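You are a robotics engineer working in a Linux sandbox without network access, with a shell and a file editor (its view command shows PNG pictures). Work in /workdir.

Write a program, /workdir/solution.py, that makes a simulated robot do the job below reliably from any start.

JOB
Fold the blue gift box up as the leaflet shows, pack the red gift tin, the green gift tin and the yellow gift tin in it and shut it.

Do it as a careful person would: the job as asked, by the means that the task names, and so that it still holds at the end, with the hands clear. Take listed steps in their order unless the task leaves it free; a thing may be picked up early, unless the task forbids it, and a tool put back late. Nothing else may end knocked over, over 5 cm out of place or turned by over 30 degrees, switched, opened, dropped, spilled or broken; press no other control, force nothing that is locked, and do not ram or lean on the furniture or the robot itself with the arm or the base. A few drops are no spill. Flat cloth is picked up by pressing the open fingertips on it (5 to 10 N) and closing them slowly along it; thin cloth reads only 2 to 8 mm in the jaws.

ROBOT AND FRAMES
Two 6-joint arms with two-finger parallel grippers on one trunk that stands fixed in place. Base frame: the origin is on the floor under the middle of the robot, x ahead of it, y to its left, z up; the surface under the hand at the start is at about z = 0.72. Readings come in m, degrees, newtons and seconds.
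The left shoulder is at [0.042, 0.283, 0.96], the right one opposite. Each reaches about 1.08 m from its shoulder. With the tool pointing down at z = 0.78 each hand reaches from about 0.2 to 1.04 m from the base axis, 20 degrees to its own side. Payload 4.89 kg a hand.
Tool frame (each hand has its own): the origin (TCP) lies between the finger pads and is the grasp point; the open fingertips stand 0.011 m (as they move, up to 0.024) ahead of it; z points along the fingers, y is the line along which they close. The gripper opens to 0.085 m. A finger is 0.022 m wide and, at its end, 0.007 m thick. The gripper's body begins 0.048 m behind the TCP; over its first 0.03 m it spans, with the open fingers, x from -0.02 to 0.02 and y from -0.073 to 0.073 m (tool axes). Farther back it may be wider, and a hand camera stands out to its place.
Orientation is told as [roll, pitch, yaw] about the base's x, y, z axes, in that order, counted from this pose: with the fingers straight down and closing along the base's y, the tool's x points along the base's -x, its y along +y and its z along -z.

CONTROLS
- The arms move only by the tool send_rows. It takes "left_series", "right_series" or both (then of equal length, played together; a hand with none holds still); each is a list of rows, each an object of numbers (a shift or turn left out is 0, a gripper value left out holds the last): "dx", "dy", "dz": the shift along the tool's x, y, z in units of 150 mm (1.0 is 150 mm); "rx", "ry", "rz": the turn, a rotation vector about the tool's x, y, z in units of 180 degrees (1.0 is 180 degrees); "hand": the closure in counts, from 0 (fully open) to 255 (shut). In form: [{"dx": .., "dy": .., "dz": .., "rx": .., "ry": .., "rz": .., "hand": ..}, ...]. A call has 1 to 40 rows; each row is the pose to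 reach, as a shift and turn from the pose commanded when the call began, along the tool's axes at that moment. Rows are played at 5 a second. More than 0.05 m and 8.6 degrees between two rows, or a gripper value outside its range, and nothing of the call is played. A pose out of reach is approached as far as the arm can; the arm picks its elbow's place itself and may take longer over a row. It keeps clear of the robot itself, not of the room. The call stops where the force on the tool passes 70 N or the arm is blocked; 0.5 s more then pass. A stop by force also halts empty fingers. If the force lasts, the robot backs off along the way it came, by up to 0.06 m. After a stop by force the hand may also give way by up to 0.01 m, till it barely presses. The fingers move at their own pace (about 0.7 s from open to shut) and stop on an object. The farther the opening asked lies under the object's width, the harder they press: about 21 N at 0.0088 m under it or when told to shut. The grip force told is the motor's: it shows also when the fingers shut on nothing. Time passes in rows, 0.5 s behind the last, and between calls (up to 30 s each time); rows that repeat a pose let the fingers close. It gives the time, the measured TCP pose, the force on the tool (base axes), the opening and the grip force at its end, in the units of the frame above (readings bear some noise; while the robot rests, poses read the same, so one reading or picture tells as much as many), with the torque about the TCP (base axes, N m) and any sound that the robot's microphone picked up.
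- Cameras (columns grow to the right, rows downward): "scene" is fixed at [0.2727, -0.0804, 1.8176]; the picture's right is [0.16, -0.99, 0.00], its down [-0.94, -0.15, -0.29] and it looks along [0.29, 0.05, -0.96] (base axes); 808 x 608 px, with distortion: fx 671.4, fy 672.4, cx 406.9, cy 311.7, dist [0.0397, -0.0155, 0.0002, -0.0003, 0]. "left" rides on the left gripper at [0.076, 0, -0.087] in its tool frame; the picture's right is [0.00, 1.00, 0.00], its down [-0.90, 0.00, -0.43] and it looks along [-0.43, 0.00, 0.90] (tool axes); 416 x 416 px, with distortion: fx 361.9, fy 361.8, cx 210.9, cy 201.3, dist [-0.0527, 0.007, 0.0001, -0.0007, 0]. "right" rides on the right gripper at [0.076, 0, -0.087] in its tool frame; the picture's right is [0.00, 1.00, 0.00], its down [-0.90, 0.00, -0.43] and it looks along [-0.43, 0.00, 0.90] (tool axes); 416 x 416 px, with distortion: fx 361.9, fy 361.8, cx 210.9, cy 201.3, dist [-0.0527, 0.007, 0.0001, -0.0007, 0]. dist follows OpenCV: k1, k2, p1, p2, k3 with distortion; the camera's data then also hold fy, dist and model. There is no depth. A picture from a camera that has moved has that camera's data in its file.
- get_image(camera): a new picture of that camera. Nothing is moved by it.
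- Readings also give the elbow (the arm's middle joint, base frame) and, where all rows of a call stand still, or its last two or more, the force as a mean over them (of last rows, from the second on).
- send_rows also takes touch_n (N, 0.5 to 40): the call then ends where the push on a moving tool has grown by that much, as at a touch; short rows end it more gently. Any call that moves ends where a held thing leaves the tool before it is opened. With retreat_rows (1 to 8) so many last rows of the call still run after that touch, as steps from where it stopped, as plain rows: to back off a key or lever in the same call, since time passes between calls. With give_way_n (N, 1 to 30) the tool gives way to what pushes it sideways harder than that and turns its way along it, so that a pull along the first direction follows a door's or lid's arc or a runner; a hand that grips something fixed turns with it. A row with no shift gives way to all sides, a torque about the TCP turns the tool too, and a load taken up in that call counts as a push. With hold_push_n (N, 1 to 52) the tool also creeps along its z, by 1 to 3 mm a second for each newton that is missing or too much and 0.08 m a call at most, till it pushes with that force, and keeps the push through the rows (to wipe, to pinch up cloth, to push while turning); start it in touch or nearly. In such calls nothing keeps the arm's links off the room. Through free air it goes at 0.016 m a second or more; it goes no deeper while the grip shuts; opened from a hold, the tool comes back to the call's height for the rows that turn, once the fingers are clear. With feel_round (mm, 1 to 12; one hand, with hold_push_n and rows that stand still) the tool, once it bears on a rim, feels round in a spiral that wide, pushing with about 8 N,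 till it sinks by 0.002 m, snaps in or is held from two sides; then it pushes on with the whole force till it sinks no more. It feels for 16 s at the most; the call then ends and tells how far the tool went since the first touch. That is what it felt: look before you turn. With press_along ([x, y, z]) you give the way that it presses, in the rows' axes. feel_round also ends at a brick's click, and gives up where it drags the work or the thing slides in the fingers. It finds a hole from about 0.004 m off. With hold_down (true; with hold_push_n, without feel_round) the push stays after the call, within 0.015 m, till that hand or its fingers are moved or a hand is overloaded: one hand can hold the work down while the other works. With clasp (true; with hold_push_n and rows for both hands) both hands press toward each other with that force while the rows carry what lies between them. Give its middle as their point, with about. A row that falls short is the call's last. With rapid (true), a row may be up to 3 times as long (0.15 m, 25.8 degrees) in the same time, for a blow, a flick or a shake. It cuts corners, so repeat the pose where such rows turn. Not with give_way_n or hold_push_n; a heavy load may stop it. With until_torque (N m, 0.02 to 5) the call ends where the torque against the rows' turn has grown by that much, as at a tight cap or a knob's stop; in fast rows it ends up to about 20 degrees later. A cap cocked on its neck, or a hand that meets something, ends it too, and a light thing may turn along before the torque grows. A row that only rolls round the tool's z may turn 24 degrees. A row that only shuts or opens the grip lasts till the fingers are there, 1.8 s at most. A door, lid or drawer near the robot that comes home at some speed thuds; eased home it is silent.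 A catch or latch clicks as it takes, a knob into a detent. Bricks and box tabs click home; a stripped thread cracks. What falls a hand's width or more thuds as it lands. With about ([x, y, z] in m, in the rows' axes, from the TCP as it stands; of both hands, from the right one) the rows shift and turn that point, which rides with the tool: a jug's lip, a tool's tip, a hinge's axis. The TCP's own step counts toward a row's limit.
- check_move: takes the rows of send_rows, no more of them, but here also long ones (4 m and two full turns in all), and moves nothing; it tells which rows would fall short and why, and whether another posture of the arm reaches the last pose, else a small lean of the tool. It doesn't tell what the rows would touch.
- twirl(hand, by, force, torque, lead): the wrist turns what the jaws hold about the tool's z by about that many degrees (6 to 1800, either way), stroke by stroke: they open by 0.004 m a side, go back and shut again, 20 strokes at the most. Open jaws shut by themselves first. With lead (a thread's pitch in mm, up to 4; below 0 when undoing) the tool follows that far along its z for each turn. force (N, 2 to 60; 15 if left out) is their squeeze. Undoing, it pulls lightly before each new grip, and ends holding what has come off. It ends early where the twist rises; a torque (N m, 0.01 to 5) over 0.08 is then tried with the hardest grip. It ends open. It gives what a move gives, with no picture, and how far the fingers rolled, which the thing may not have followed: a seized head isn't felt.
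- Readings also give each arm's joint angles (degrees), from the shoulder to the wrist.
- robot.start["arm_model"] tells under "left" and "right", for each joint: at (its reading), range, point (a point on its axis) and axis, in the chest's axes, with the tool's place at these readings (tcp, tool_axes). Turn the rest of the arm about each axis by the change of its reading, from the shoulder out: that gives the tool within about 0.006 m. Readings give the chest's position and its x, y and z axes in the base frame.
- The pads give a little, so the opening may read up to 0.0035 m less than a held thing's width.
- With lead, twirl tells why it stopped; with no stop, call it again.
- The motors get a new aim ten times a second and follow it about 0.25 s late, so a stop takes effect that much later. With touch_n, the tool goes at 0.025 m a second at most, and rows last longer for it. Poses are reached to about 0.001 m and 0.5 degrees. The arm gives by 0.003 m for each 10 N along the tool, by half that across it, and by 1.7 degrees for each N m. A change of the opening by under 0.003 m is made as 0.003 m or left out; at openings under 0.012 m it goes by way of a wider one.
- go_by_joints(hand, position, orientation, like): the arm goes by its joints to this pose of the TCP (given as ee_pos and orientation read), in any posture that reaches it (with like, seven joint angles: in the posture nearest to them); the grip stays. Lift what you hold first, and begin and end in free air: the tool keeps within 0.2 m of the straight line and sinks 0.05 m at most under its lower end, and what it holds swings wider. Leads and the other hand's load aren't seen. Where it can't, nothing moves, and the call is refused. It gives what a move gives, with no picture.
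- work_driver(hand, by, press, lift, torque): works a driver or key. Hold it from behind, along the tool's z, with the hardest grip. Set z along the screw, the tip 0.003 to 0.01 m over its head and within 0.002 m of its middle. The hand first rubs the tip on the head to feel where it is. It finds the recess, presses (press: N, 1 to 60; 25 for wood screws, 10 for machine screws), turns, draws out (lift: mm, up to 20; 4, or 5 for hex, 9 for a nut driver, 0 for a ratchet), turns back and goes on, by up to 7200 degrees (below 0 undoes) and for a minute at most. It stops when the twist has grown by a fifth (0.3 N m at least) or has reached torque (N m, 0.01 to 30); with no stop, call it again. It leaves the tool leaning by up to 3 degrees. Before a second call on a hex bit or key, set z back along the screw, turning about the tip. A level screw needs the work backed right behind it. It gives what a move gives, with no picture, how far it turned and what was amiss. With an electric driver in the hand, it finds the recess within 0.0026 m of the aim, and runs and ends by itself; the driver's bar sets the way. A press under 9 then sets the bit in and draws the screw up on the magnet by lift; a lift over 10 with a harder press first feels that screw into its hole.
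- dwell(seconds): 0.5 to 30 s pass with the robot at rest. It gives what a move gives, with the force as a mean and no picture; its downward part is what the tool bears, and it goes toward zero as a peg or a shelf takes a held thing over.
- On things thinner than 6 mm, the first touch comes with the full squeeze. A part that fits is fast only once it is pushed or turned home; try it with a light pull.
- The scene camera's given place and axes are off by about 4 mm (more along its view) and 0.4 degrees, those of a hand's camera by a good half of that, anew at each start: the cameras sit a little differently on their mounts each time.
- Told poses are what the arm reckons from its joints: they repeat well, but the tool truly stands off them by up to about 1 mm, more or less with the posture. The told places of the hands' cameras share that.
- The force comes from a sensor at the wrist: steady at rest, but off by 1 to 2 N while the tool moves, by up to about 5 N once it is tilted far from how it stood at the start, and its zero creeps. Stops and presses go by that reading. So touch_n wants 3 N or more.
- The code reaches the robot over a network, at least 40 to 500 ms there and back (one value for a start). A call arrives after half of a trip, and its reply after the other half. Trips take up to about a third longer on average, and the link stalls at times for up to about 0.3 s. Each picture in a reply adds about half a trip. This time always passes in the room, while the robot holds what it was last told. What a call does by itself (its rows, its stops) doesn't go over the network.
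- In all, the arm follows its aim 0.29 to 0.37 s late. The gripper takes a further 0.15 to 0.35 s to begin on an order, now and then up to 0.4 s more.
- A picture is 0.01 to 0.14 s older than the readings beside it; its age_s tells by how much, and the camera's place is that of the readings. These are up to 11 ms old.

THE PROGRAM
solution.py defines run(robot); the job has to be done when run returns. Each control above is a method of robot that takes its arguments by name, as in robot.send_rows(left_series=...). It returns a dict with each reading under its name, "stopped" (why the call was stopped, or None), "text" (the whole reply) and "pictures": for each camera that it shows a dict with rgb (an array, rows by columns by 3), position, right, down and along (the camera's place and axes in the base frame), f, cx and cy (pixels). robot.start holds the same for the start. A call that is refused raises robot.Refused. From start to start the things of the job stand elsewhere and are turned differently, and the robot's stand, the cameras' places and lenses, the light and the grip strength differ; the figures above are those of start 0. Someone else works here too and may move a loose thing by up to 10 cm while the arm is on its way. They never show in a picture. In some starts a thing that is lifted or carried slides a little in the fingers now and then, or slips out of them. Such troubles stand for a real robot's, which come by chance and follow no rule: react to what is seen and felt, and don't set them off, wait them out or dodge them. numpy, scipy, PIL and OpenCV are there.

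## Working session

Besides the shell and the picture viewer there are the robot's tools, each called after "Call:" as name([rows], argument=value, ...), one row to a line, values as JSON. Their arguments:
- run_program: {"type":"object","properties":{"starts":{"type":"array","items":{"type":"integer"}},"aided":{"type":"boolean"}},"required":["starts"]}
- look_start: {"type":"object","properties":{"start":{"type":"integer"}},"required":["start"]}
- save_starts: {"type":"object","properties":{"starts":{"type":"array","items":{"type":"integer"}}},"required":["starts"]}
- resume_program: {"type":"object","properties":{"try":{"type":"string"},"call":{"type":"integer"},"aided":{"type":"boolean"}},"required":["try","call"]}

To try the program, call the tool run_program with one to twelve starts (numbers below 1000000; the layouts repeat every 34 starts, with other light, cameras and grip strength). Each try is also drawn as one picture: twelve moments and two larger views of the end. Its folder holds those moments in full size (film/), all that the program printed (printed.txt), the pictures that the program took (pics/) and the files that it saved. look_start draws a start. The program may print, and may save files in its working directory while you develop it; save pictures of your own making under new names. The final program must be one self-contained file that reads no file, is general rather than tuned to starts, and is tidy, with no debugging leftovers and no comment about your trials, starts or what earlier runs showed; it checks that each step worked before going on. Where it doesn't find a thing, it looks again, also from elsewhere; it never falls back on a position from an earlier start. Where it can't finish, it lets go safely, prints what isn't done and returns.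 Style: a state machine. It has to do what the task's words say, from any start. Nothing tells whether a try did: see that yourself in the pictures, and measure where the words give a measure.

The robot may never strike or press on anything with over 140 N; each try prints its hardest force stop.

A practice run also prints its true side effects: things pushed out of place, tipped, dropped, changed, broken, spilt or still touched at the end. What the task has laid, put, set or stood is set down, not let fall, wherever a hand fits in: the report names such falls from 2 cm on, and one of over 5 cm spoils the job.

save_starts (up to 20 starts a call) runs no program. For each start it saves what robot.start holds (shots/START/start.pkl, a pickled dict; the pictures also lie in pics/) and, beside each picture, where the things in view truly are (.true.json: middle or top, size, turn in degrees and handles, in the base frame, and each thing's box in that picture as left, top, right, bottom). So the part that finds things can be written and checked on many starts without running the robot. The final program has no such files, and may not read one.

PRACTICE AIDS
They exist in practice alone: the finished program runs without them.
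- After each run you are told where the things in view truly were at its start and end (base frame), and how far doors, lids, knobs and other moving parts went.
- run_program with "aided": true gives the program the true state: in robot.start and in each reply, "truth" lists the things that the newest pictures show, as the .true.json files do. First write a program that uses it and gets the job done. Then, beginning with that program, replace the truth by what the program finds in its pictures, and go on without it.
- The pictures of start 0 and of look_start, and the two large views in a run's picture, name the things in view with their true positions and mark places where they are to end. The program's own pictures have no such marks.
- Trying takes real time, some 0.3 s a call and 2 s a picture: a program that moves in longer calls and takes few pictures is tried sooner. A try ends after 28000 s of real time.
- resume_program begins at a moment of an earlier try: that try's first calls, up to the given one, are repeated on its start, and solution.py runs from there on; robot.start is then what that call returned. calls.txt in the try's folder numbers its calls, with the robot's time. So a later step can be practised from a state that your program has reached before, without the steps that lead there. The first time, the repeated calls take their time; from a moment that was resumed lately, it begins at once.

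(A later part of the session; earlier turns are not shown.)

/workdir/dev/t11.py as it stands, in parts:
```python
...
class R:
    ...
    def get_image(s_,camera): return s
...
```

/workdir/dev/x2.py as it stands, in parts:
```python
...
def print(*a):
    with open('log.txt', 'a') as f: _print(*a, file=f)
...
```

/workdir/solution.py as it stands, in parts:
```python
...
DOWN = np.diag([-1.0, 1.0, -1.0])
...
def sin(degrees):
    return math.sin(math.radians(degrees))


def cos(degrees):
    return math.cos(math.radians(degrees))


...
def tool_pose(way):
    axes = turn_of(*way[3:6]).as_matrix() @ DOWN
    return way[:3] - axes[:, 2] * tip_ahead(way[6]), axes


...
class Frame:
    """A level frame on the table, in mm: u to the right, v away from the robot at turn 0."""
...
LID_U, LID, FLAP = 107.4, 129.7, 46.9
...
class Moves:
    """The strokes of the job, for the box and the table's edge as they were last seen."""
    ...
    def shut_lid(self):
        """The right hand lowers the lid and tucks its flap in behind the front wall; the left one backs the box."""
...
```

View /workdir/runs/040_start224/probe.png

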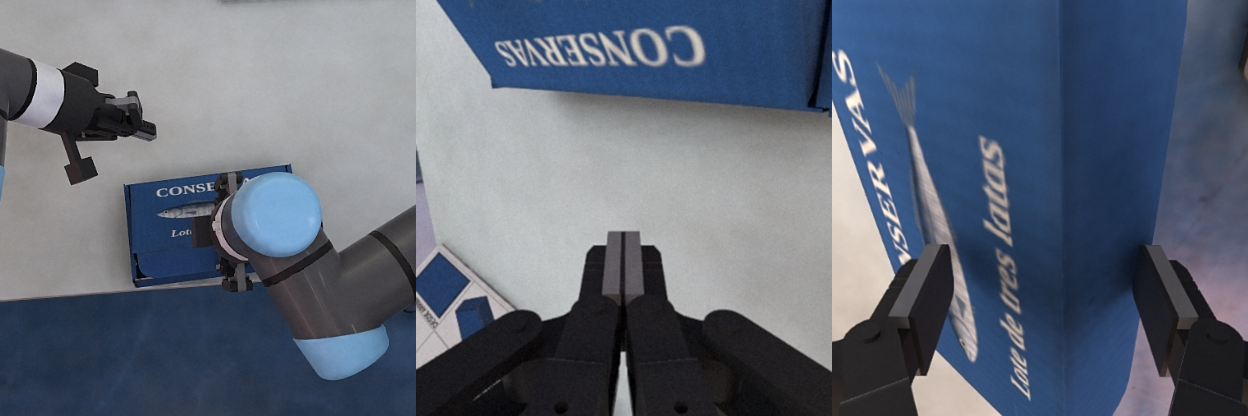

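```bash
cd /workdir/dev; cat p4_eyes.py; sed -n 118,140p p5_job.py
```

```text
# ---------------------------------------------------------------- seeing
# What is known of the box is a dict: "x", "y" (mm) and "turn" of its frame, the angle of each crease by its
# panel's name, and under (camera, 0 to 5) the small error of each camera's mount (mm, degrees).

CAMERAS = ("scene", "left", "right")
MOUNT_SPREAD = {(camera, index): size * (1.0 if camera == "scene" else 0.55)
                for camera in CAMERAS for index, size in enumerate((3, 3, 5, 0.35, 0.35, 0.35))}
POSE_SPREAD = {"x": 30, "y": 30, "turn": 10}
# First and last hue, and the saturation that all of a tin's patch has and that its core has.
TIN_COLOURS = {"red": (335, 378, 0.2, 0.35), "green": (66, 180, 0.11, 0.22), "yellow": (33, 62, 0.4, 0.5)}


def frame_of(known):
    return Frame(known["x"] / 1000, known["y"] / 1000, known["turn"])


class Picture:
    """A camera's picture, with its colours scaled so that the table is white."""

    def __init__(self, camera, data):
        self.camera, self.data = camera, data
        rgb = cv2.GaussianBlur(np.float32(data["rgb"]), (0, 0), 0.6)
        dimmest = rgb.min(2)
        self.rgb = rgb / np.median(rgb[dimmest > 0.8 * np.percentile(dimmest, 92)], axis=0)
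        red, green, blue = cv2.split(self.rgb)
        self.shade = np.log(green + blue + 0.05)
        self.pale = (red - 0.6 * blue) / 0.4            # 1 on the table and on cut edges, below 0 on blue card
        self.hue, self.saturation, self.value = cv2.split(cv2.cvtColor(self.rgb, cv2.COLOR_RGB2HSV))
        self.blue = (red < 0.65 * blue) & (red < 0.5) & (blue > 0.12)
        self.bare = (self.saturation < 0.17) & (self.value > 0.55)

    def pose(self, known):
        mount = np.array([known.get((self.camera, index), 0.0) for index in range(6)])
        axes = np.array([self.data[name] for name in ("right", "down", "along")], float)
        return 1000 * np.array(self.data["position"]) + mount[:3] @ axes, cv2.Rodrigues(np.radians(mount[3:]))[0] @ axes

    def project(self, known, points):
        """Pixels of points in the base frame (mm)."""
        eye, axes = self.pose(known)
        x, y, depth = np.moveaxis((points - eye) @ axes.T, -1, 0)
        x, y = x / np.maximum(depth, 1), y / np.maximum(depth, 1)
        k1, k2, p1, p2, k3 = self.data.get("dist", [0] * 5)
        r2 = np.minimum(x * x + y * y, 1.5)
        radial = 1 + r2 * (k1 + r2 * (k2 + r2 * k3))
        x, y = x * radial + 2 * p1 * x * y + p2 * (r2 + 2 * x * x), y * radial + p1 * (r2 + 2 * y * y) + 2 * p2 * x * y
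        fx, fy = self.data["f"], self.data.get("fy", self.data["f"])
        return np.stack([fx * x + self.data["cx"], fy * y + self.data["cy"]], -1)

    def on_level(self, known, pixels, height=0.0):
        """Roughly where the lines of sight through pixels meet a level above the table (mm)."""
        eye, axes = self.pose(known)
        rays = (np.asarray(pixels) - (self.data["cx"], self.data["cy"])) / self.data["f"] @ axes[:2] + axes[2]
        return eye[:2] + rays[..., :2] * (1000 * TABLE + height - eye[2]) / np.minimum(rays[..., 2:], -1e-3)

    def sample(self, layer, pixels, outside=np.nan):
        pixels = np.float32(pixels)
        return cv2.remap(np.float32(layer), pixels[..., 0], pixels[..., 1], cv2.INTER_LINEAR, borderValue=outside)

    def from_above(self, known, layer, points, outside=np.nan):
        """A layer's values at a grid of points (m) on the table."""
        points = np.pad(points, ((0, 0), (0, 0), (0, 1)), constant_values=TABLE)
        return self.sample(layer, self.project(known, points * 1000), outside)

    def edges(self, known, panels=tuple(BLANK.panels)):
        """The outline points of these panels that are in view and at which the card ends: their indices, their
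        places on the card's near face when flat, their pixels and the outward direction in the picture."""
        turns, shifts = BLANK.folded(frame_of(known), known)
        eye = self.pose(known)[0]
        index = np.flatnonzero(np.isin(list(BLANK.panels), panels)[BLANK.owners])
        facing = np.sign(np.einsum("pi,pi->p", turns[..., 2], eye - shifts))
        flat = BLANK.points[index] + np.outer(facing[BLANK.owners[index]], UPRIGHT * CARD / 2)
        normal = BLANK.normals[index]
        point, beyond, along = (BLANK.placed(turns, shifts, index, flat + step)
                                for step in (0, 4 * normal, np.cross(normal, UPRIGHT)))
        pixel = self.project(known, point)
        outward = (self.project(known, along) - pixel) @ [[0, 1], [-1, 0]]
        outward *= np.sign(np.sum(outward * (self.project(known, beyond) - pixel), 1))[:, None]
        outward /= np.linalg.norm(outward, axis=1, keepdims=True) + 1e-9
        cut = BLANK.cut[index]
        seen = ((BLANK.first_hit(turns, shifts, eye, point) < 3)
                & (cut | np.isinf(BLANK.first_hit(turns, shifts, eye, beyond)))
                & np.all((pixel > 3) & (pixel < np.array(self.pale.shape[::-1]) - 4), 1))
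        seen &= cut | (spatial.KDTree(pixel[seen & cut]).query(pixel)[0] > 7)       # no edge counts twice
        return index[seen], flat[seen], pixel[seen], outward[seen]

    def find_edges(self, pixel, outward, reach):
        """Looks along each direction for where the blue ends: how far off that is (pixels), and how clearly."""
        if not len(pixel):
            return np.zeros(0), np.zeros(0)
        steps = np.arange(-reach - 1.5, reach + 1.75, 0.5)
        pale = np.minimum(self.sample(self.pale, pixel[:, None] + steps[:, None] * outward[:, None]), 1.0)
        from_blue = np.minimum(pale, np.roll(pale, 1, 1))[:, :-4] < 0.15
        rise = np.nan_to_num((pale[:, 4:] - pale[:, :-4]) * from_blue)
        steps = steps[2:-2]
        best = np.argmax(rise * np.exp(-0.5 * (steps / (0.8 * reach)) ** 2), 1)
        weight = np.maximum(rise, 0) ** 2 * (np.abs(steps - steps[best, None]) <= 1) + 1e-12
        return weight @ steps / weight.sum(1), np.clip(rise[np.arange(len(best)), best] / 0.25 - 0.6, 0, 1)

    def contrast(self, pixel, outward, reach):
        """How clearly the card's shade changes across each of these places, from -0.5 to 0.5."""
        if not len(pixel):
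            return np.zeros(0)
        lines = pixel[:, None] + np.arange(-reach - 1.5, reach + 1.6)[:, None] * outward[:, None]
        along = (outward @ [[0, 1], [-1, 0]])[:, None]
        shade = np.mean([self.sample(self.shade, lines + step * along) for step in (-2, 0, 2)], 0)
        change = np.nan_to_num(np.abs(shade[:, 3:] - shade[:, :-3]).max(1))
        return self.sample(self.blue, lines, 0).max(1) * (np.clip(change / 0.2, 0, 1) - 0.5)


def fit_box(pictures, known, spread, reaches, panels=tuple(BLANK.panels)):
    """Fits the figures named in spread to these panels' edges, which are sought within ever fewer pixels."""
    names, sigma = list(spread), np.array(list(spread.values()), float)
    prior = np.array([0.0 if name in MOUNT_SPREAD else known.get(name, 0.0) for name in names])
    values = np.array([known.get(name, 0.0) for name in names], float)

    def misfit(trial):
        trial = {**known, **dict(zip(names, trial))}
        placing = BLANK.folded(frame_of(trial), trial)
        return np.concatenate([((view.project(trial, BLANK.placed(*placing, index, flat)) - pixel) * outward).sum(1)
                               for view, (index, flat, pixel, outward) in zip(pictures, edges)])

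    for reach in reaches:
        edges = [picture.edges(known, panels) for picture in pictures]
        off, clear = np.concatenate([view.find_edges(*edge[2:], reach) for view, edge in zip(pictures, edges)], 1)
        slopes = np.transpose([misfit(values + step) / 0.05 for step in 0.05 * np.eye(len(names))])
        change = np.zeros(len(names))
        for scale in (reach, reach / 2, reach / 4, reach / 4):
            weighted = slopes.T * clear / (1 + ((slopes @ change - off) / scale) ** 2) ** 2
            change = np.linalg.solve(weighted @ slopes + np.diag(sigma ** -2),
                                     weighted @ off + (prior - values) / sigma ** 2)
        values += change
        known = {**known, **dict(zip(names, values))}
    return known


def support(pictures, known):
    """How many outline points show as edges, and how many are in view."""
    off, clear = np.concatenate([picture.find_edges(*picture.edges(known)[2:], 1.5) for picture in pictures], 1)
    return np.sum(clear / (1 + (off / 1.5) ** 2)), len(clear)


def search_box(pictures, known, table, shift, turn):
    """Poses, within that far of the known one, with blue just inside the card's outline and table just outside."""
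    index = np.flatnonzero(BLANK.cut)[::3]
    inside, outside = (BLANK.points[index] + step * BLANK.normals[index] for step in (-8, 8))
    here, at_origin = (BLANK.folded(frame, known) for frame in (frame_of(known), Frame(0, 0, 0)))
    probes = []
    for picture in pictures:
        pixels = np.moveaxis(np.indices(picture.blue.shape)[::-1], 0, -1)
        u, v = np.moveaxis(table.local(picture.on_level(known, pixels) / 1000), -1, 0)
        card = picture.blue & (v > 0) & (abs(u) < 500)
        free = np.isinf(BLANK.first_hit(*here, picture.pose(known)[0], BLANK.placed(*here, index, outside)))
        pair = [(cv2.GaussianBlur(np.float32(layer), (0, 0), 2), BLANK.placed(*at_origin, index, flat)[free])
                for layer, flat in ((card, inside), (picture.bare, outside))]
        probes.append((picture, pair))

    def best_by_angle(middle, shift, shift_step, turn, turn_step):
        xs, ys = (sweep(middle[name] - shift, middle[name] + shift, shift_step) for name in "xy")
        places = np.array([(x, y, 0) for x in xs for y in ys])
        found = []
        for angle in sweep(middle["turn"] - turn, middle["turn"] + turn, turn_step):
            turned = turn_of(angle, 0, 0).apply
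            score = sum(np.prod([picture.sample(layer, picture.project(known, places[:, None] + turned(points)), 0)
                                 for layer, points in pair], 0).sum(1) for picture, pair in probes)
            found.append((score.max(), dict(zip(POSE_SPREAD, (*places[score.argmax(), :2], wrap(angle))))))
        return [pose for _, pose in sorted(found, key=lambda pair: -pair[0])]

    poses = []
    for pose in best_by_angle(known, shift, 10, turn, 5):
        if len(poses) < 4 and all(abs(wrap(pose["turn"] - other["turn"])) > 20 for other in poses):
            poses.append(best_by_angle(pose, 16, 4, 6, 2)[0])
    return [{**known, **pose} for pose in poses]


def span(name, first, last):
    """The angles among which to seek one crease."""
    return [{name: angle} for angle in sweep(first, last, 2 if name in ("back", "lid") else 4)]


def choose_angles(pictures, known, choices, reach):
    """Of several settings of some creases, the one at which the panels that they carry show best."""
    carried = BLANK.carried_by(choices[0])

    def score(angles):
        total = 0.0
        for picture in pictures:
            pixel, outward = picture.edges({**known, **angles}, carried)[2:]
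            off, clear = picture.find_edges(pixel, outward, reach + 0.5)
            total += np.sum(0.5 * clear / (1 + (off / (reach + 0.5)) ** 2) + picture.contrast(pixel, outward, reach))
        return total

    return max(choices, key=score)


def refit_box(pictures, known, table, spread, choices, scope):
    """The box as the pictures show it, sought where it was and elsewhere within that scope (mm, degrees)."""
    moved = BLANK.carried_by(["lid", *(name for angles in choices for name in angles[0])])

    def settle(trial):
        trial = fit_box(pictures, trial, POSE_SPREAD, (12, 8, 5), [name for name in BLANK.panels if name not in moved])
        for reach, reaches in ((3, (7, 4, 3)), (1, (3, 2, 2))):
            for angles in choices:
                trial = {**trial, **choose_angles(pictures, trial, angles, reach)}
            trial = fit_box(pictures, trial, spread, reaches)
        return trial

    elsewhere = [trial for trial in search_box(pictures, known, table, *scope)[:2]
                 if max(abs(wrap(trial[name] - known[name])) for name in POSE_SPREAD) > 4]
    fits = [settle(trial) for trial in (known, *elsewhere)]
    return max(fits, key=lambda fit: support(pictures, fit)[0] * (1.05 if fit is fits[0] else 1))


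def lid_by_print(pictures, known):
    """The lid's crease angle at which the print on its outside coincides in two pictures; None if there is none."""
    lid, index = BLANK.panels["lid"], list(BLANK.panels).index("lid")
    flat = lid.crease + np.stack(np.meshgrid(sweep(-85, 85, 2), sweep(15, 115, 2), [-CARD / 2]), -1)[:, :, 0]
    layers = [cv2.GaussianBlur(picture.pale, (0, 0), 1.2) for picture in pictures]
    best, found = 0.6, None
    for angle in sweep(36, 96, 1):
        turns, shifts = BLANK.folded(frame_of(known), {**known, "lid": angle})
        views = [picture.sample(layer, picture.project(known, flat @ turns[index].T + shifts[index]))
                 for picture, layer in zip(pictures, layers)]
        views = [view - cv2.blur(np.nan_to_num(view), (9, 9)) for view in views]
        for one, other in itertools.combinations(views, 2):
            both = np.isfinite(one + other)
            if both.mean() > 0.4 and (match := np.corrcoef(one[both], other[both])[0, 1]) > best:
                best, found = match, angle
    return found


def find_edge(picture, known, table, reach):
    """The frame on the table's near edge, sought within reach (mm) of the given one; None if it is not in view."""
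    vs = np.arange(-reach, reach + 1.0)
    grid = np.stack(np.meshgrid(np.arange(-480, 480.0, 6), vs), -1)
    most, found = 6, None
    for turn in table.turn + np.arange(-3, 3.1, 0.5):
        turned = Frame(*table.origin, turn)
        pale = np.clip(picture.from_above(known, picture.pale, turned.world(grid)), 0.3, 0.9)
        rise = np.nansum(np.maximum(pale[4:] - pale[:-4], 0), 1)
        if rise.max() > most:
            peak = (rise > 0.85 * rise.max()) & (abs(np.arange(len(rise)) - np.argmax(rise)) < 4)
            most, found = rise.max(), Frame(*turned.world((0, vs[2:-2][peak].mean())), turn)
    return found


def tin_outline():
    half_u, half_v = TIN_WIDTH / 2 - TIN_CORNER, TIN_LENGTH / 2 - TIN_CORNER
    corners = [arc((u * half_u, v * half_v), TIN_CORNER, first, first + 90)
               for (u, v), first in zip([(1, 1), (-1, 1), (-1, -1), (1, -1)], (0, 90, 180, 270))]
    return np.array([(u, v, z) for corner in corners for u, v in corner for z in (0, TIN_HEIGHT)])


def tin_patches(picture, colour):
    """The pixels of the largest patches of a tin's colour, with their glare and their gold rim."""
    def hued(first, last, saturation):
        return np.uint8(((picture.hue - first) % 360 < last - first) & (picture.saturation > saturation)
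                        & (picture.saturation * picture.value > 0.04))

    first, last, faint, strong = TIN_COLOURS[colour]
    own = hued(first, last, faint)
    if colour == "yellow":
        own = cv2.morphologyEx(own, cv2.MORPH_OPEN, np.ones((3, 3)))
    labels = cv2.connectedComponents(cv2.morphologyEx(own, cv2.MORPH_CLOSE, np.ones((5, 5))))[1]
    for label, count in collections.Counter(labels[hued(first, last, strong) * labels > 0]).most_common(3):
        patch = np.uint8(labels == label)
        rim = 1 + 2 * round(math.sqrt(patch.sum()) / 28 + 0.3)
        if count > 40 and patch.sum() > 120:
            yield np.argwhere(patch | cv2.dilate(patch, np.ones((rim, rim))) & hued(-25, 185, 0.2))[:, ::-1]


def fit_tin(picture, known, pixels):
    """The frame of the flat-lying tin that these pixels show, with v along it, and how badly its outline fits (mm)."""
    ways = np.array([(cos(angle), sin(angle)) for angle in range(0, 360, 10)]).T
    extents, outline = (pixels @ ways).max(0), tin_outline()
    middle = picture.on_level(known, pixels.mean(0), TIN_HEIGHT)
    scale = np.linalg.norm([*middle, 1000 * TABLE] - picture.pose(known)[0]) / picture.data["f"]

    def misfit(pose):
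        points = Frame(pose[0] / 1000, pose[1] / 1000, pose[2]).world(outline) * 1000
        excess = ((picture.project(known, points) @ ways).max(0) - extents) * scale
        return excess - np.clip(np.median(excess), 0, 3)            # the rim may be missing from the patch

    fit = min((optimize.least_squares(misfit, (*middle, turn), loss="soft_l1") for turn in (0, 60, 120)),
              key=lambda fit: fit.cost)
    return Frame(*fit.x[:2] / 1000, wrap(fit.x[2], 180)), float(np.sqrt(np.mean(fit.fun ** 2)))
        return frame if frame and misfit < (4 if self.moves.in_box(frame) else 2.5) else None

    def find_tin(self, colour):
        for pose in [None] * bool(self.pictures) + self.viewpoints():
            if pose:
                self.look(pose)
            if tin := self.sight_tin(colour):
                return tin
        raise Setback(f"the {colour} tin is not to be seen")

    # ---- getting the blank ready

    def survey(self):
        """Finds the table's edge and the blank."""
        moves = self.moves
        moves.table = moves.table or find_edge(self.look(cameras=["scene"])[0], {}, Frame(0.55, 0, 0), 220)
        if not moves.table:
            self.arms.go({side: [Frame(0.5, 0, 0).side(side).at(450, 0, 330, pace=FAST)] for side in HAND})
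            return self.survey
        middle = dict(zip(POSE_SPREAD, (*moves.table.world((0, 200)) * 1000, 0)))
        for pose in self.viewpoints():
            pictures = self.look(pose)
            fits = [fit_box(pictures, trial, {**POSE_SPREAD, **MOUNT_SPREAD}, (12, 9, 6, 4, 2.5, 2))
```

```bash
cd /workdir; cat > dev/probe.py <<'EOF'
import cv2, numpy as np
def run(robot):
    s=robot.start
    for h in ("left","right"):
        print(h,*[np.round(s[f"{h}_{k}"],4).tolist() for k in ("ee_pos","orientation","force","width","grip_force")])
    print("stopped:",s["stopped"], [l for l in s["text"].splitlines() if "sound" in l or "click" in l or "thud" in l])
    ims=[]
    for c in ("scene","left","right"):
        r=robot.get_image(camera=c)
        im=r["pictures"][c]["rgb"][...,::-1]
        ims.append(im[190:606,200:616] if c=="scene" else im)
    cv2.imwrite("probe.png",np.hstack(ims))
EOF
cp dev/probe.py solution.py
```

```text
(no output)
```

Call:
resume_program(try="038_start224", call=231)

```text
start 224: the program ran to its end; ended at 639 s after 3 calls; force stops 0; side effects: tin gift back is still touched; tin gift flap is still touched; picture: runs/041_start224/film.png
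truly, at the start (base frame, m): blue gift box middle [0.652, 0.0, 0.721], turned -63.0 degrees; red gift tin middle [0.732, -0.256, 0.731], turned 30.0 degrees; blue gift box inside top [0.656, 0.002, 0.722], turned -63.0 degrees; green gift tin middle [0.867, -0.224, 0.731], turned -174.0 degrees; yellow gift tin middle [0.907, 0.364, 0.731], turned 17.0 degrees; blue gift box left inner wall middle [0.561, 0.176, 0.721], turned to 0.0 degrees (shut 90.0, open 0.0); blue gift box left back ear middle [0.667, 0.168, 0.721], turned to 0.0 degrees (shut 90.0, open 0.0); blue gift box left wall top middle [0.574, 0.151, 0.721], turned to 0.0 degrees (shut 90.0, open 0.0); blue gift box left outer wall middle [0.587, 0.126, 0.721], turned to 0.0 degrees (shut 90.0, open 0.0); blue gift box left lid wing middle [0.759, 0.198, 0.721], turned to 0.0 degrees (shut 90.0, open 0.0); blue gift box left front ear middle [0.506, 0.085, 0.721], turned to -0.0 degrees (shut 90.0, open 0.0); blue gift box right front ear middle [0.638, -0.169, 0.721], turned to -0.0 degrees (shut 90.0, open 0.0); blue gift box back wall middle [0.734, 0.042, 0.721], turned to -0.0 degrees (shut 90.0, open 0.0); blue gift box right inner wall middle [0.744, -0.176, 0.721], turned to 0.0 degrees (shut 90.0, open 0.0); blue gift box lid middle [0.815, 0.084, 0.721], turned to 0.0 degrees (shut 90.0, open 0.0); blue gift box right wall top middle [0.731, -0.151, 0.721], turned to 0.0 degrees (shut 90.0, open 0.0)
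truly, at the end (base frame, m): blue gift box middle [0.605, 0.001, 0.721], turned -88.0 degrees; blue gift box back wall middle [0.67, 0.003, 0.747], turned to 91.5 degrees (shut 90.0, open 0.0); blue gift box tuck flap middle [0.546, -0.001, 0.808], turned to 100.0 degrees (shut 90.0, open 0.0); blue gift box lid middle [0.611, 0.001, 0.802], turned to 62.4 degrees (shut 90.0, open 0.0); blue gift box front wall middle [0.538, -0.002, 0.747], turned to 89.5 degrees (shut 90.0, open 0.0); blue gift box left inner wall middle [0.601, 0.111, 0.747], turned to 85.4 degrees (shut 90.0, open 0.0); blue gift box left wall top middle [0.601, 0.114, 0.773], turned to 93.8 degrees (shut 90.0, open 0.0); blue gift box left lid wing middle [0.596, 0.108, 0.786], turned to 89.3 degrees (shut 90.0, open 0.0); blue gift box right wall top middle [0.608, -0.113, 0.773], turned to 91.2 degrees (shut 90.0, open 0.0); blue gift box left outer wall middle [0.601, 0.117, 0.747], turned to 89.5 degrees (shut 90.0, open 0.0)
truly, parts that move: blue gift box left inner wall turns from 90 (shut) to 0 (open) degrees: 0 at the start, -0.8 to 133 on the way, 85.4 at the end; blue gift box left back ear turns from 90 (shut) to 0 (open) degrees: 0 at the start, -22.4 to 143.1 on the way, 89.6 at the end; blue gift box left wall top turns from 90 (shut) to 0 (open) degrees: 0 at the start, 0 to 95.4 on the way, 93.8 at the end; blue gift box left outer wall turns from 90 (shut) to 0 (open) degrees: 0 at the start, 0 to 90.5 on the way, 89.5 at the end; blue gift box left lid wing turns from 90 (shut) to 0 (open) degrees: 0 at the start, 0 to 170.4 on the way, 89.3 at the end; blue gift box left front ear turns from 90 (shut) to 0 (open) degrees: -0 at the start, -70.8 to 147.4 on the way, 89.6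 at the end; blue gift box right front ear turns from 90 (shut) to 0 (open) degrees: -0 at the start, -70.8 to 146.9 on the way, 89.6 at the end; blue gift box back wall turns from 90 (shut) to 0 (open) degrees: -0 at the start, -1 to 153.3 on the way, 91.5 at the end
left [0.683, 0.0162, 0.7651] [-45.2, 3.6, 0.0] [0.8, 2.1, -1.3] 0.0 27.5
right [0.5597, -0.0103, 0.8321] [-16.3, -8.0, 92.8] [-2.4, 1.2, 2.4] 0.0412 0.8
stopped: None []
```

Call:
resume_program(try="038_start224", call=233)

```text
start 224: the program ran to its end; ended at 644 s after 3 calls; force stops 0; side effects: tin gift back is still touched; tin gift lid is still touched; tin gift flap is still touched; picture: runs/042_start224/film.png
truly, at the start (base frame, m): blue gift box middle [0.652, 0.0, 0.721], turned -63.0 degrees; red gift tin middle [0.732, -0.256, 0.731], turned 30.0 degrees; blue gift box inside top [0.656, 0.002, 0.722], turned -63.0 degrees; green gift tin middle [0.867, -0.224, 0.731], turned -174.0 degrees; yellow gift tin middle [0.907, 0.364, 0.731], turned 17.0 degrees; blue gift box left inner wall middle [0.561, 0.176, 0.721], turned to 0.0 degrees (shut 90.0, open 0.0); blue gift box left back ear middle [0.667, 0.168, 0.721], turned to 0.0 degrees (shut 90.0, open 0.0); blue gift box left wall top middle [0.574, 0.151, 0.721], turned to 0.0 degrees (shut 90.0, open 0.0); blue gift box left outer wall middle [0.587, 0.126, 0.721], turned to 0.0 degrees (shut 90.0, open 0.0); blue gift box left lid wing middle [0.759, 0.198, 0.721], turned to 0.0 degrees (shut 90.0, open 0.0); blue gift box left front ear middle [0.506, 0.085, 0.721], turned to -0.0 degrees (shut 90.0, open 0.0); blue gift box right front ear middle [0.638, -0.169, 0.721], turned to -0.0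 degrees (shut 90.0, open 0.0); blue gift box back wall middle [0.734, 0.042, 0.721], turned to -0.0 degrees (shut 90.0, open 0.0); blue gift box right inner wall middle [0.744, -0.176, 0.721], turned to 0.0 degrees (shut 90.0, open 0.0); blue gift box lid middle [0.815, 0.084, 0.721], turned to 0.0 degrees (shut 90.0, open 0.0); blue gift box right wall top middle [0.731, -0.151, 0.721], turned to 0.0 degrees (shut 90.0, open 0.0)
truly, at the end (base frame, m): blue gift box middle [0.604, 0.001, 0.721], turned -88.0 degrees; blue gift box back wall middle [0.67, 0.003, 0.747], turned to 89.3 degrees (shut 90.0, open 0.0); blue gift box tuck flap middle [0.542, -0.001, 0.795], turned to 92.7 degrees (shut 90.0, open 0.0); blue gift box lid middle [0.609, 0.001, 0.795], turned to 70.7 degrees (shut 90.0, open 0.0); blue gift box front wall middle [0.535, -0.001, 0.747], turned to 84.9 degrees (shut 90.0, open 0.0); blue gift box right lid wing middle [0.602, -0.108, 0.778], turned to 88.1 degrees (shut 90.0, open 0.0); blue gift box right wall top middle [0.607, -0.113, 0.773], turned to 91.1 degrees (shut 90.0, open 0.0); blue gift box left lid wing middle [0.596, 0.108, 0.778], turned to 89.3 degrees (shut 90.0, open 0.0); blue gift box left inner wall middle [0.6, 0.111, 0.747], turned to 85.4 degrees (shut 90.0, open 0.0); blue gift box left wall top middle [0.6, 0.114, 0.773], turned to 93.8 degrees (shut 90.0, open 0.0); blue gift box left outer wall middle [0.6, 0.117, 0.747], turned to 89.5 degrees (shut 90.0, open 0.0); blue gift box right inner wall middle [0.607, -0.11, 0.747], turned to 88.1 degrees (shut 90.0, open 0.0); blue gift box left front ear middle [0.561, 0.113, 0.748], turned to 89.5 degrees (shut 90.0, open 0.0)
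truly, parts that move: blue gift box left inner wall turns from 90 (shut) to 0 (open) degrees: 0 at the start, 0 to 85.4 on the way, 85.4 at the end; blue gift box left back ear turns from 90 (shut) to 0 (open) degrees: 0 at the start, 0 to 0 on the way, 0 at the end; blue gift box left wall top turns from 90 (shut) to 0 (open) degrees: 0 at the start, 0 to 93.8 on the way, 93.8 at the end; blue gift box left outer wall turns from 90 (shut) to 0 (open) degrees: 0 at the start, 0 to 89.5 on the way, 89.5 at the end; blue gift box left lid wing turns from 90 (shut) to 0 (open) degrees: 0 at the start, 0 to 89.3 on the way, 89.3 at the end; blue gift box left front ear turns from 90 (shut) to 0 (open) degrees: -0 at the start, -0 to 89.5 on the way, 89.5 at the end; blue gift box right front ear turns from 90 (shut) to 0 (open) degrees: -0 at the start, -0 to -0 on the way, -0 at the end; blue gift box back wall turns from 90 (shut) to 0 (open) degrees: -0 at the start, -0 to 91.4 on the way, 89.3 at the end
left [0.6831, 0.017, 0.7654] [-45.2, 3.6, -0.1] [1.6, 2.1, -0.1] 0.0 27.5
right [0.5559, -0.0104, 0.8216] [-16.0, -7.5, 92.6] [2.3, -3.5, 32.7] 0.0424 10.5
stopped: None []
```

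Call:
resume_program(try="038_start224", call=234)

```text
start 224: the program ran to its end; ended at 647 s after 3 calls; force stops 0; side effects: tin gift front is still touched; tin gift lid is still touched; picture: runs/043_start224/film.png
truly, at the start (base frame, m): blue gift box middle [0.652, 0.0, 0.721], turned -63.0 degrees; red gift tin middle [0.732, -0.256, 0.731], turned 30.0 degrees; blue gift box inside top [0.656, 0.002, 0.722], turned -63.0 degrees; green gift tin middle [0.867, -0.224, 0.731], turned -174.0 degrees; yellow gift tin middle [0.907, 0.364, 0.731], turned 17.0 degrees; blue gift box left inner wall middle [0.561, 0.176, 0.721], turned to 0.0 degrees (shut 90.0, open 0.0); blue gift box left back ear middle [0.667, 0.168, 0.721], turned to 0.0 degrees (shut 90.0, open 0.0); blue gift box left wall top middle [0.574, 0.151, 0.721], turned to 0.0 degrees (shut 90.0, open 0.0); blue gift box left outer wall middle [0.587, 0.126, 0.721], turned to 0.0 degrees (shut 90.0, open 0.0); blue gift box left lid wing middle [0.759, 0.198, 0.721], turned to 0.0 degrees (shut 90.0, open 0.0); blue gift box left front ear middle [0.506, 0.085, 0.721], turned to -0.0 degrees (shut 90.0, open 0.0); blue gift box right front ear middle [0.638, -0.169, 0.721], turned to -0.0 degrees (shut 90.0, open 0.0); blue gift box back wall middle [0.734, 0.042, 0.721], turned to -0.0 degrees (shut 90.0, open 0.0); blue gift box right inner wall middle [0.744, -0.176, 0.721], turned to 0.0 degrees (shut 90.0, open 0.0); blue gift box lid middle [0.815, 0.084, 0.721], turned to 0.0 degrees (shut 90.0, open 0.0); blue gift box right wall top middle [0.731, -0.151, 0.721], turned to 0.0 degrees (shut 90.0, open 0.0)
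truly, at the end (base frame, m): blue gift box middle [0.575, -0.001, 0.721], turned -87.0 degrees; blue gift box tuck flap middle [0.515, -0.004, 0.796], turned to 102.3 degrees (shut 90.0, open 0.0); blue gift box lid middle [0.579, 0.0, 0.796], turned to 67.6 degrees (shut 90.0, open 0.0); blue gift box back wall middle [0.64, 0.003, 0.747], turned to 91.5 degrees (shut 90.0, open 0.0); blue gift box front wall middle [0.51, -0.004, 0.747], turned to 91.5 degrees (shut 90.0, open 0.0); blue gift box right wall top middle [0.582, -0.114, 0.773], turned to 91.1 degrees (shut 90.0, open 0.0); blue gift box left lid wing middle [0.563, 0.107, 0.779], turned to 89.3 degrees (shut 90.0, open 0.0); blue gift box right inner wall middle [0.581, -0.111, 0.747], turned to 88.1 degrees (shut 90.0, open 0.0); blue gift box right outer wall middle [0.582, -0.116, 0.747], turned to 89.5 degrees (shut 90.0, open 0.0); blue gift box left wall top middle [0.569, 0.113, 0.773], turned to 93.3 degrees (shut 90.0, open 0.0); blue gift box left inner wall middle [0.569, 0.11, 0.747], turned to 85.9 degrees (shut 90.0, open 0.0); blue gift box left outer wall middle [0.569, 0.115, 0.747], turned to 89.5 degrees (shut 90.0, open 0.0)
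truly, parts that move: blue gift box left inner wall turns from 90 (shut) to 0 (open) degrees: 0 at the start, 0 to 85.9 on the way, 85.9 at the end; blue gift box left back ear turns from 90 (shut) to 0 (open) degrees: 0 at the start, 0 to 0 on the way, 0 at the end; blue gift box left wall top turns from 90 (shut) to 0 (open) degrees: 0 at the start, 0 to 93.8 on the way, 93.3 at the end; blue gift box left outer wall turns from 90 (shut) to 0 (open) degrees: 0 at the start, 0 to 89.5 on the way, 89.5 at the end; blue gift box left lid wing turns from 90 (shut) to 0 (open) degrees: 0 at the start, 0 to 89.3 on the way, 89.3 at the end; blue gift box left front ear turns from 90 (shut) to 0 (open) degrees: -0 at the start, -0 to -0 on the way, -0 at the end; blue gift box right front ear turns from 90 (shut) to 0 (open) degrees: -0 at the start, -0 to -0 on the way, -0 at the end; blue gift box back wall turns from 90 (shut) to 0 (open) degrees: -0 at the start, -0 to 91.5 on the way, 91.5 at the end
left [0.6826, 0.0169, 0.7653] [-45.2, 3.6, 0.0] [0.0, 1.1, -0.6] 0.0 27.5
right [0.5428, -0.008, 0.8003] [-12.4, -7.3, 92.5] [6.7, 1.9, 26.3] 0.076 21.4
stopped: None []
```

Call:
resume_program(try="038_start224", call=237)

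```text
start 224: the program ran to its end; ended at 658 s after 3 calls; force stops 0; side effects: tin gift front is still touched; picture: runs/044_start224/film.png
truly, at the start (base frame, m): blue gift box middle [0.652, 0.0, 0.721], turned -63.0 degrees; red gift tin middle [0.732, -0.256, 0.731], turned 30.0 degrees; blue gift box inside top [0.656, 0.002, 0.722], turned -63.0 degrees; green gift tin middle [0.867, -0.224, 0.731], turned -174.0 degrees; yellow gift tin middle [0.907, 0.364, 0.731], turned 17.0 degrees; blue gift box left inner wall middle [0.561, 0.176, 0.721], turned to 0.0 degrees (shut 90.0, open 0.0); blue gift box left back ear middle [0.667, 0.168, 0.721], turned to 0.0 degrees (shut 90.0, open 0.0); blue gift box left wall top middle [0.574, 0.151, 0.721], turned to 0.0 degrees (shut 90.0, open 0.0); blue gift box left outer wall middle [0.587, 0.126, 0.721], turned to 0.0 degrees (shut 90.0, open 0.0); blue gift box left lid wing middle [0.759, 0.198, 0.721], turned to 0.0 degrees (shut 90.0, open 0.0); blue gift box left front ear middle [0.506, 0.085, 0.721], turned to -0.0 degrees (shut 90.0, open 0.0); blue gift box right front ear middle [0.638, -0.169, 0.721], turned to -0.0 degrees (shut 90.0, open 0.0); blue gift box back wall middle [0.734, 0.042, 0.721], turned to -0.0 degrees (shut 90.0, open 0.0); blue gift box right inner wall middle [0.744, -0.176, 0.721], turned to 0.0 degrees (shut 90.0, open 0.0); blue gift box lid middle [0.815, 0.084, 0.721], turned to 0.0 degrees (shut 90.0, open 0.0); blue gift box right wall top middle [0.731, -0.151, 0.721], turned to 0.0 degrees (shut 90.0, open 0.0)
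truly, at the end (base frame, m): blue gift box tuck flap middle [0.563, 0.0, 0.747], turned to 88.6 degrees (shut 90.0, open 0.0); blue gift box front wall middle [0.562, 0.002, 0.747], turned to 90.3 degrees (shut 90.0, open 0.0); blue gift box lid middle [0.566, -0.065, 0.772], turned to 90.9 degrees (shut 90.0, open 0.0); blue gift box right lid wing middle [0.458, -0.067, 0.752], turned to 88.8 degrees (shut 90.0, open 0.0); blue gift box right wall top middle [0.452, -0.07, 0.773], turned to 91.1 degrees (shut 90.0, open 0.0); blue gift box right outer wall middle [0.45, -0.07, 0.747], turned to 89.5 degrees (shut 90.0, open 0.0); blue gift box back wall middle [0.569, -0.13, 0.747], turned to 90.2 degrees (shut 90.0, open 0.0); blue gift box left wall top middle [0.679, -0.058, 0.773], turned to 93.3 degrees (shut 90.0, open 0.0); blue gift box left inner wall middle [0.676, -0.058, 0.747], turned to 85.9 degrees (shut 90.0, open 0.0); blue gift box left outer wall middle [0.682, -0.058, 0.747], turned to 89.5 degrees (shut 90.0, open 0.0)
truly, parts that move: blue gift box left inner wall turns from 90 (shut) to 0 (open) degrees: 0 at the start, 0 to 85.9 on the way, 85.9 at the end; blue gift box left back ear turns from 90 (shut) to 0 (open) degrees: 0 at the start, 0 to 0 on the way, 0 at the end; blue gift box left wall top turns from 90 (shut) to 0 (open) degrees: 0 at the start, 0 to 93.8 on the way, 93.3 at the end; blue gift box left outer wall turns from 90 (shut) to 0 (open) degrees: 0 at the start, 0 to 89.5 on the way, 89.5 at the end; blue gift box left lid wing turns from 90 (shut) to 0 (open) degrees: 0 at the start, 0 to 89.3 on the way, 89.2 at the end; blue gift box left front ear turns from 90 (shut) to 0 (open) degrees: -0 at the start, -0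 to -0 on the way, -0 at the end; blue gift box right front ear turns from 90 (shut) to 0 (open) degrees: -0 at the start, -0 to -0 on the way, -0 at the end; blue gift box back wall turns from 90 (shut) to 0 (open) degrees: -0 at the start, -0 to 91.5 on the way, 90.2 at the end
left [0.5367, 0.2008, 1.028] [-16.2, -10.9, 1.7] [-0.6, -0.1, -1.2] 0.0 27.5
right [0.5551, -0.0007, 0.7968] [0.3, 0.0, 1.1] [-0.6, 1.7, 3.5] 0.0 27.4
stopped: stopped in row 23 (right hand): the held thing left the tool; the commanded pose is now the measured one []
```

Call:
resume_program(try="038_start224", call=238)

```text
start 224: the program ran to its end; ended at 660 s after 3 calls; force stops 0; side effects: tin gift front is still touched; picture: runs/045_start224/film.png
truly, at the start (base frame, m): blue gift box middle [0.652, 0.0, 0.721], turned -63.0 degrees; red gift tin middle [0.732, -0.256, 0.731], turned 30.0 degrees; blue gift box inside top [0.656, 0.002, 0.722], turned -63.0 degrees; green gift tin middle [0.867, -0.224, 0.731], turned -174.0 degrees; yellow gift tin middle [0.907, 0.364, 0.731], turned 17.0 degrees; blue gift box left inner wall middle [0.561, 0.176, 0.721], turned to 0.0 degrees (shut 90.0, open 0.0); blue gift box left back ear middle [0.667, 0.168, 0.721], turned to 0.0 degrees (shut 90.0, open 0.0); blue gift box left wall top middle [0.574, 0.151, 0.721], turned to 0.0 degrees (shut 90.0, open 0.0); blue gift box left outer wall middle [0.587, 0.126, 0.721], turned to 0.0 degrees (shut 90.0, open 0.0); blue gift box left lid wing middle [0.759, 0.198, 0.721], turned to 0.0 degrees (shut 90.0, open 0.0); blue gift box left front ear middle [0.506, 0.085, 0.721], turned to -0.0 degrees (shut 90.0, open 0.0); blue gift box right front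 ear middle [0.638, -0.169, 0.721], turned to -0.0 degrees (shut 90.0, open 0.0); blue gift box back wall middle [0.734, 0.042, 0.721], turned to -0.0 degrees (shut 90.0, open 0.0); blue gift box right inner wall middle [0.744, -0.176, 0.721], turned to 0.0 degrees (shut 90.0, open 0.0); blue gift box lid middle [0.815, 0.084, 0.721], turned to 0.0 degrees (shut 90.0, open 0.0); blue gift box right wall top middle [0.731, -0.151, 0.721], turned to 0.0 degrees (shut 90.0, open 0.0)
truly, at the end (base frame, m): blue gift box tuck flap middle [0.563, 0.0, 0.747], turned to 88.2 degrees (shut 90.0, open 0.0); blue gift box front wall middle [0.562, 0.002, 0.747], turned to 90.6 degrees (shut 90.0, open 0.0); blue gift box lid middle [0.566, -0.065, 0.772], turned to 91.3 degrees (shut 90.0, open 0.0); blue gift box right lid wing middle [0.458, -0.068, 0.752], turned to 88.8 degrees (shut 90.0, open 0.0); blue gift box right wall top middle [0.452, -0.07, 0.773], turned to 91.1 degrees (shut 90.0, open 0.0); blue gift box right outer wall middle [0.45, -0.07, 0.747], turned to 89.5 degrees (shut 90.0, open 0.0); blue gift box back wall middle [0.569, -0.13, 0.747], turned to 89.9 degrees (shut 90.0, open 0.0); blue gift box left wall top middle [0.679, -0.058, 0.773], turned to 93.3 degrees (shut 90.0, open 0.0); blue gift box left inner wall middle [0.676, -0.058, 0.747], turned to 85.9 degrees (shut 90.0, open 0.0); blue gift box left outer wall middle [0.682, -0.058, 0.747], turned to 89.5 degrees (shut 90.0, open 0.0)
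truly, parts that move: blue gift box left inner wall turns from 90 (shut) to 0 (open) degrees: 0 at the start, 0 to 85.9 on the way, 85.9 at the end; blue gift box left back ear turns from 90 (shut) to 0 (open) degrees: 0 at the start, 0 to 0 on the way, 0 at the end; blue gift box left wall top turns from 90 (shut) to 0 (open) degrees: 0 at the start, 0 to 93.3 on the way, 93.3 at the end; blue gift box left outer wall turns from 90 (shut) to 0 (open) degrees: 0 at the start, 0 to 89.5 on the way, 89.5 at the end; blue gift box left lid wing turns from 90 (shut) to 0 (open) degrees: 0 at the start, 0 to 89.2 on the way, 89.2 at the end; blue gift box left front ear turns from 90 (shut) to 0 (open) degrees: -0 at the start, -0 to -0 on the way, -0 at the end; blue gift box right front ear turns from 90 (shut) to 0 (open) degrees: -0 at the start, -0 to -0 on the way, -0 at the end; blue gift box back wall turns from 90 (shut) to 0 (open) degrees: -0 at the start, -0 to 90.2 on the way, 89.9 at the end
left [0.5365, 0.2008, 1.0281] [-16.2, -10.9, 1.7] [-0.4, -0.1, -1.2] 0.0 27.5
right [0.5551, -0.001, 0.7965] [0.1, -0.2, 1.6] [-0.7, 4.2, 16.0] 0.0 27.5
stopped: None []
```

```bash
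cd /workdir; cp dev/old/solution_037.py solution.py; ls runs | tail -6; python3 -c "
import cv2,glob,numpy as np
fs=sorted(glob.glob('runs/04[1-5]_start224/probe.png'));print(fs)
cv2.imwrite('v/a.png',np.vstack([cv2.resize(cv2.imread(f),None,fx=.8,fy=.8,interpolation=cv2.INTER_AREA) for f in fs]))"
```

```text
040_start224
041_start224
042_start224
043_start224
044_start224
045_start224
['runs/041_start224/probe.png', 'runs/042_start224/probe.png', 'runs/043_start224/probe.png', 'runs/044_start224/probe.png', 'runs/045_start224/probe.png']
```

View /workdir/v/a.png

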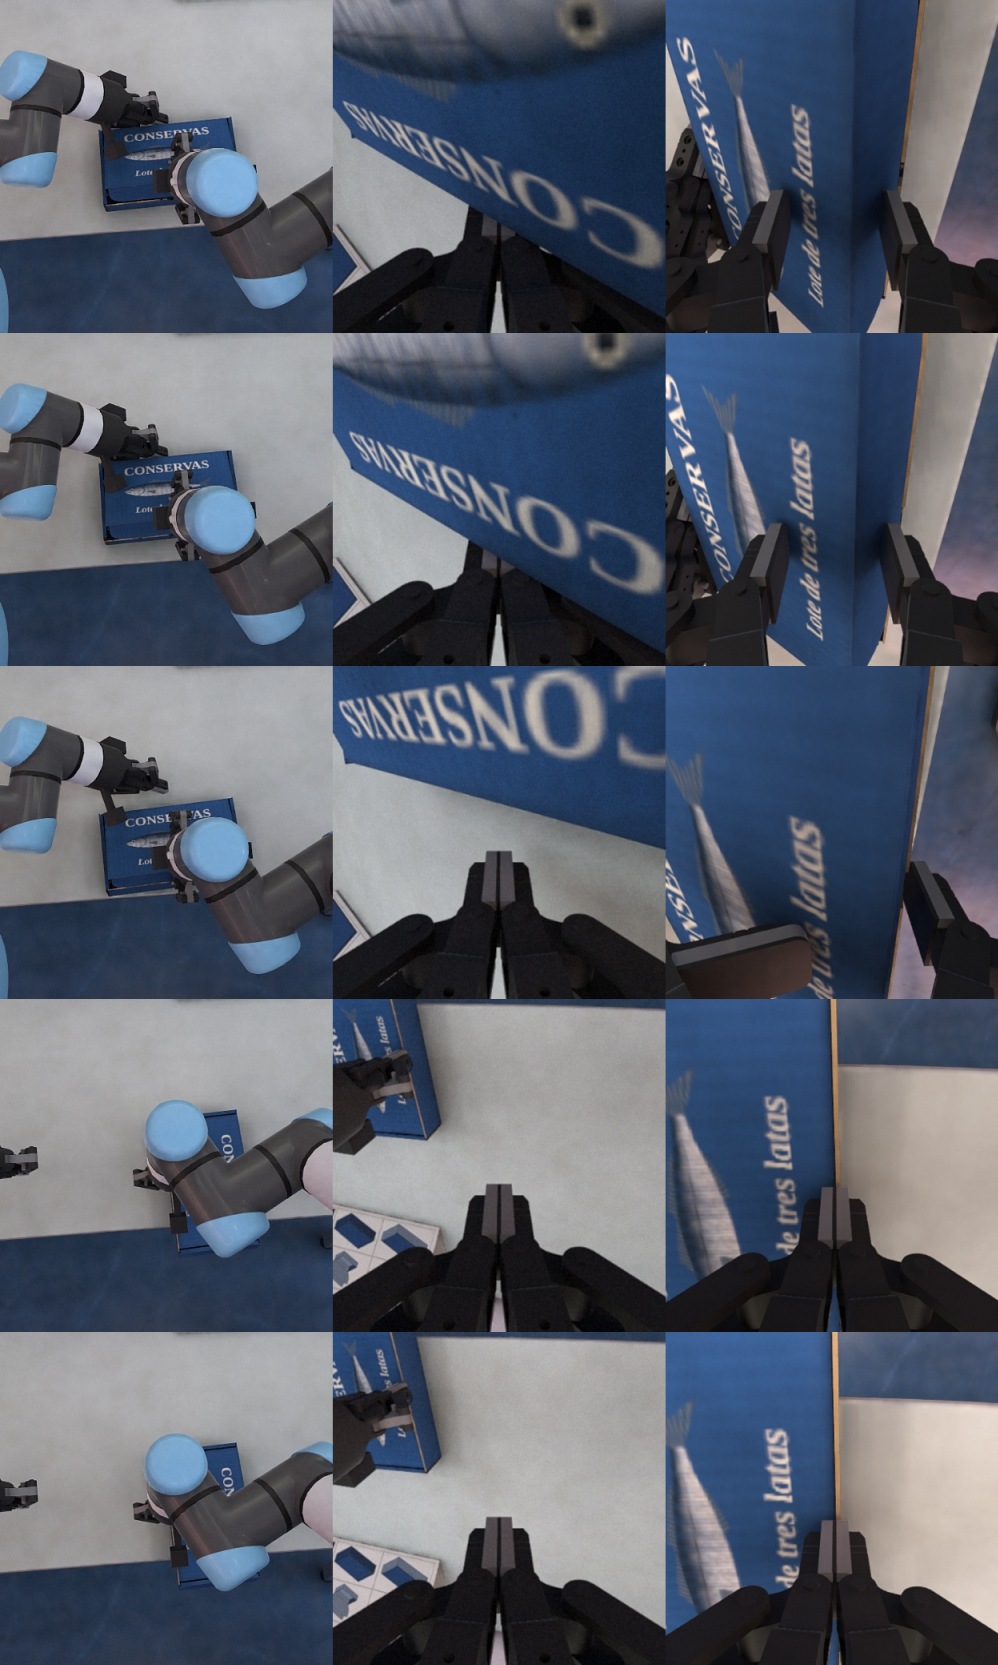

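```bash
cd /workdir/dev; cmp ../solution.py old/solution_037.py && cat > g1.py <<'EOF'
import sys; sys.path.insert(0,'/workdir')
from solution import *
class A:
    def __init__(s): s.log=[]; s.way={}
    def move(s,side,*w,**k): s.log.append((side,w)); s.way[side]=w[-1]
    def go(s,p,**k): pass
    def like(s,*a,**k): return None
a=A(); m=Moves(a); m.box=Frame(0.6045,0.001,2.0); m.table=Frame(.51,0,2)
m.shut_lid()
for side,w in a.log:
    p,R=tool_pose(w[-1]); print(side,p.round(4),Rotation.from_matrix(R@DOWN).as_euler('xyz',degrees=True).round(1),w[-1][6].round(1))
for f in (90,95,100,104,108,112,116,120):
    r,o=LID+FLAP*cos(f),FLAP*sin(f); print(f, round(131.4-.8-math.hypot(r,o),1), round(math.degrees(math.atan2(o,r)),1))
EOF
python3 g1.py; ls /workdir/runs | grep -c 034; ls /workdir/runs/034_start* -d; grep -h "shut\|S[0-9]" /workdir/runs/034_start*/log.txt | head -30
```

```text
1 [ 0.583  -0.0064  0.8648] [-2.  -8.  92.1] 84.0
1 [ 0.5473 -0.0076  0.8266] [-8.1 -8.  92.6] 84.0
-1 [0.6845 0.0189 0.7651] [-45.1   3.6   0.5] 0.0
1 [ 0.5624 -0.0086  0.8325] [-16.7  -7.9  93.2] 40.3
1 [ 0.5545 -0.0089  0.808 ] [-13.6  -7.9  92.9] 39.4
1 [ 0.5417 -0.0086  0.7858] [-10.1  -8.   92.7] 66.0
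90 -7.3 19.9
95 -3.4 20.4
100 0.6 20.8
104 3.8 21.0
108 7.1 21.2
112 10.3 21.2
116 13.6 21.1
120 16.9 20.9
12
/workdir/runs/034_start102
/workdir/runs/034_start105
/workdir/runs/034_start109
/workdir/runs/034_start114
/workdir/runs/034_start115
/workdir/runs/034_start116
/workdir/runs/034_start119
/workdir/runs/034_start125
/workdir/runs/034_start126
/workdir/runs/034_start128
/workdir/runs/034_start132
/workdir/runs/034_start134
> shut #233 t=682 F=0
Done: the box is folded, packed and shut.
> shut #257 t=662 F=0
Done: the box is folded, packed and shut.
> shut #251 t=703 F=0
Done: the box is folded, packed and shut.
> shut #234 t=628 F=0
Done: the box is folded, packed and shut.
> shut #239 t=682 F=0
Done: the box is folded, packed and shut.
> shut #251 t=708 F=0
Done: the box is folded, packed and shut.
> shut #225 t=623 F=0
Done: the box is folded, packed and shut.
> shut #217 t=592 F=0
Done: the box is folded, packed and shut.
> shut #228 t=636 F=0
Done: the box is folded, packed and shut.
> shut #216 t=603 F=0
Done: the box is folded, packed and shut.
> shut #226 t=649 F=0
    #232 shut_lid t=676 stopped in row 11 (right hand): the held thing left the tool
> shut #245 t=696 F=34
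    #251 shut_lid t=721 stopped in row 9 (right hand): the held thing left the tool
Done: the box is folded, packed and shut.
> shut #233 t=726 F=0
Done: the box is folded, packed and shut.
```

```bash
cd /workdir/runs; for d in 034_start*; do echo $d; grep -A6 "> fold_flap" $d/log.txt | grep "  L" | cut -c1-150; done; grep -l "shut_lid" */log.txt | tail -20
```

```text
034_start102
  L27 follow 3s sup 744/1429 err -0.3 -0.8 0.3 | flap=73 lbe=90 lid=-36 x=544 | MISS flap+18
034_start105
  L32 follow 3s sup 895/1305 err 0.5 0.8 -0.5 | flap=74 lid=-35 x=600
034_start109
  L30 follow 3s sup 885/1292 err 0.2 -0.4 0.4 | flap=73 lid=-36 x=601
034_start114
  L28 follow 3s sup 858/1289 err -0.0 -0.3 -0.0 | flap=72 lbe=90 lid=-35 x=545 | MISS rt+14 ri-14
034_start115
  L30 follow 3s sup 859/1298 err -0.0 0.1 0.3 | flap=73 lid=-35 x=648
034_start116
  L30 follow 2s sup 770/1325 err 0.4 0.0 0.0 | flap=73 lbe=90 lid=-36 x=593
034_start119
  L27 follow 2s sup 874/1308 err -0.1 -0.1 0.1 | flap=72 lbe=90 lid=-35 x=498 | MISS rt+10 ri-10
034_start125
  L25 follow 3s sup 782/1342 err 0.3 -0.0 0.1 | flap=72 lid=-35 front=90 x=545
034_start126
  L26 follow 3s sup 843/1334 err -0.3 -0.5 -0.3 | flap=73 lid=-36 x=694
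034_start128
  L25 follow 2s sup 770/1335 err -0.2 -0.3 0.7 | flap=72 lid=-35 front=90 x=591
034_start132
  L27 follow 3s sup 823/1325 err 0.2 0.1 -0.3 | flap=72 lid=-35 x=546 | MISS rt+14 ri-14
  L29 follow 1s sup 645/922 err -0.1 -0.4 -0.3 | flap=56 lid=53 | MISS rt+14 ri-14
034_start134
  L28 follow 3s sup 746/1310 err -0.1 0.7 0.6 | flap=74 lid=-36 x=697 | MISS rt+15 ri-15
030_start76/log.txt
031_start76/log.txt
034_start132/log.txt
```

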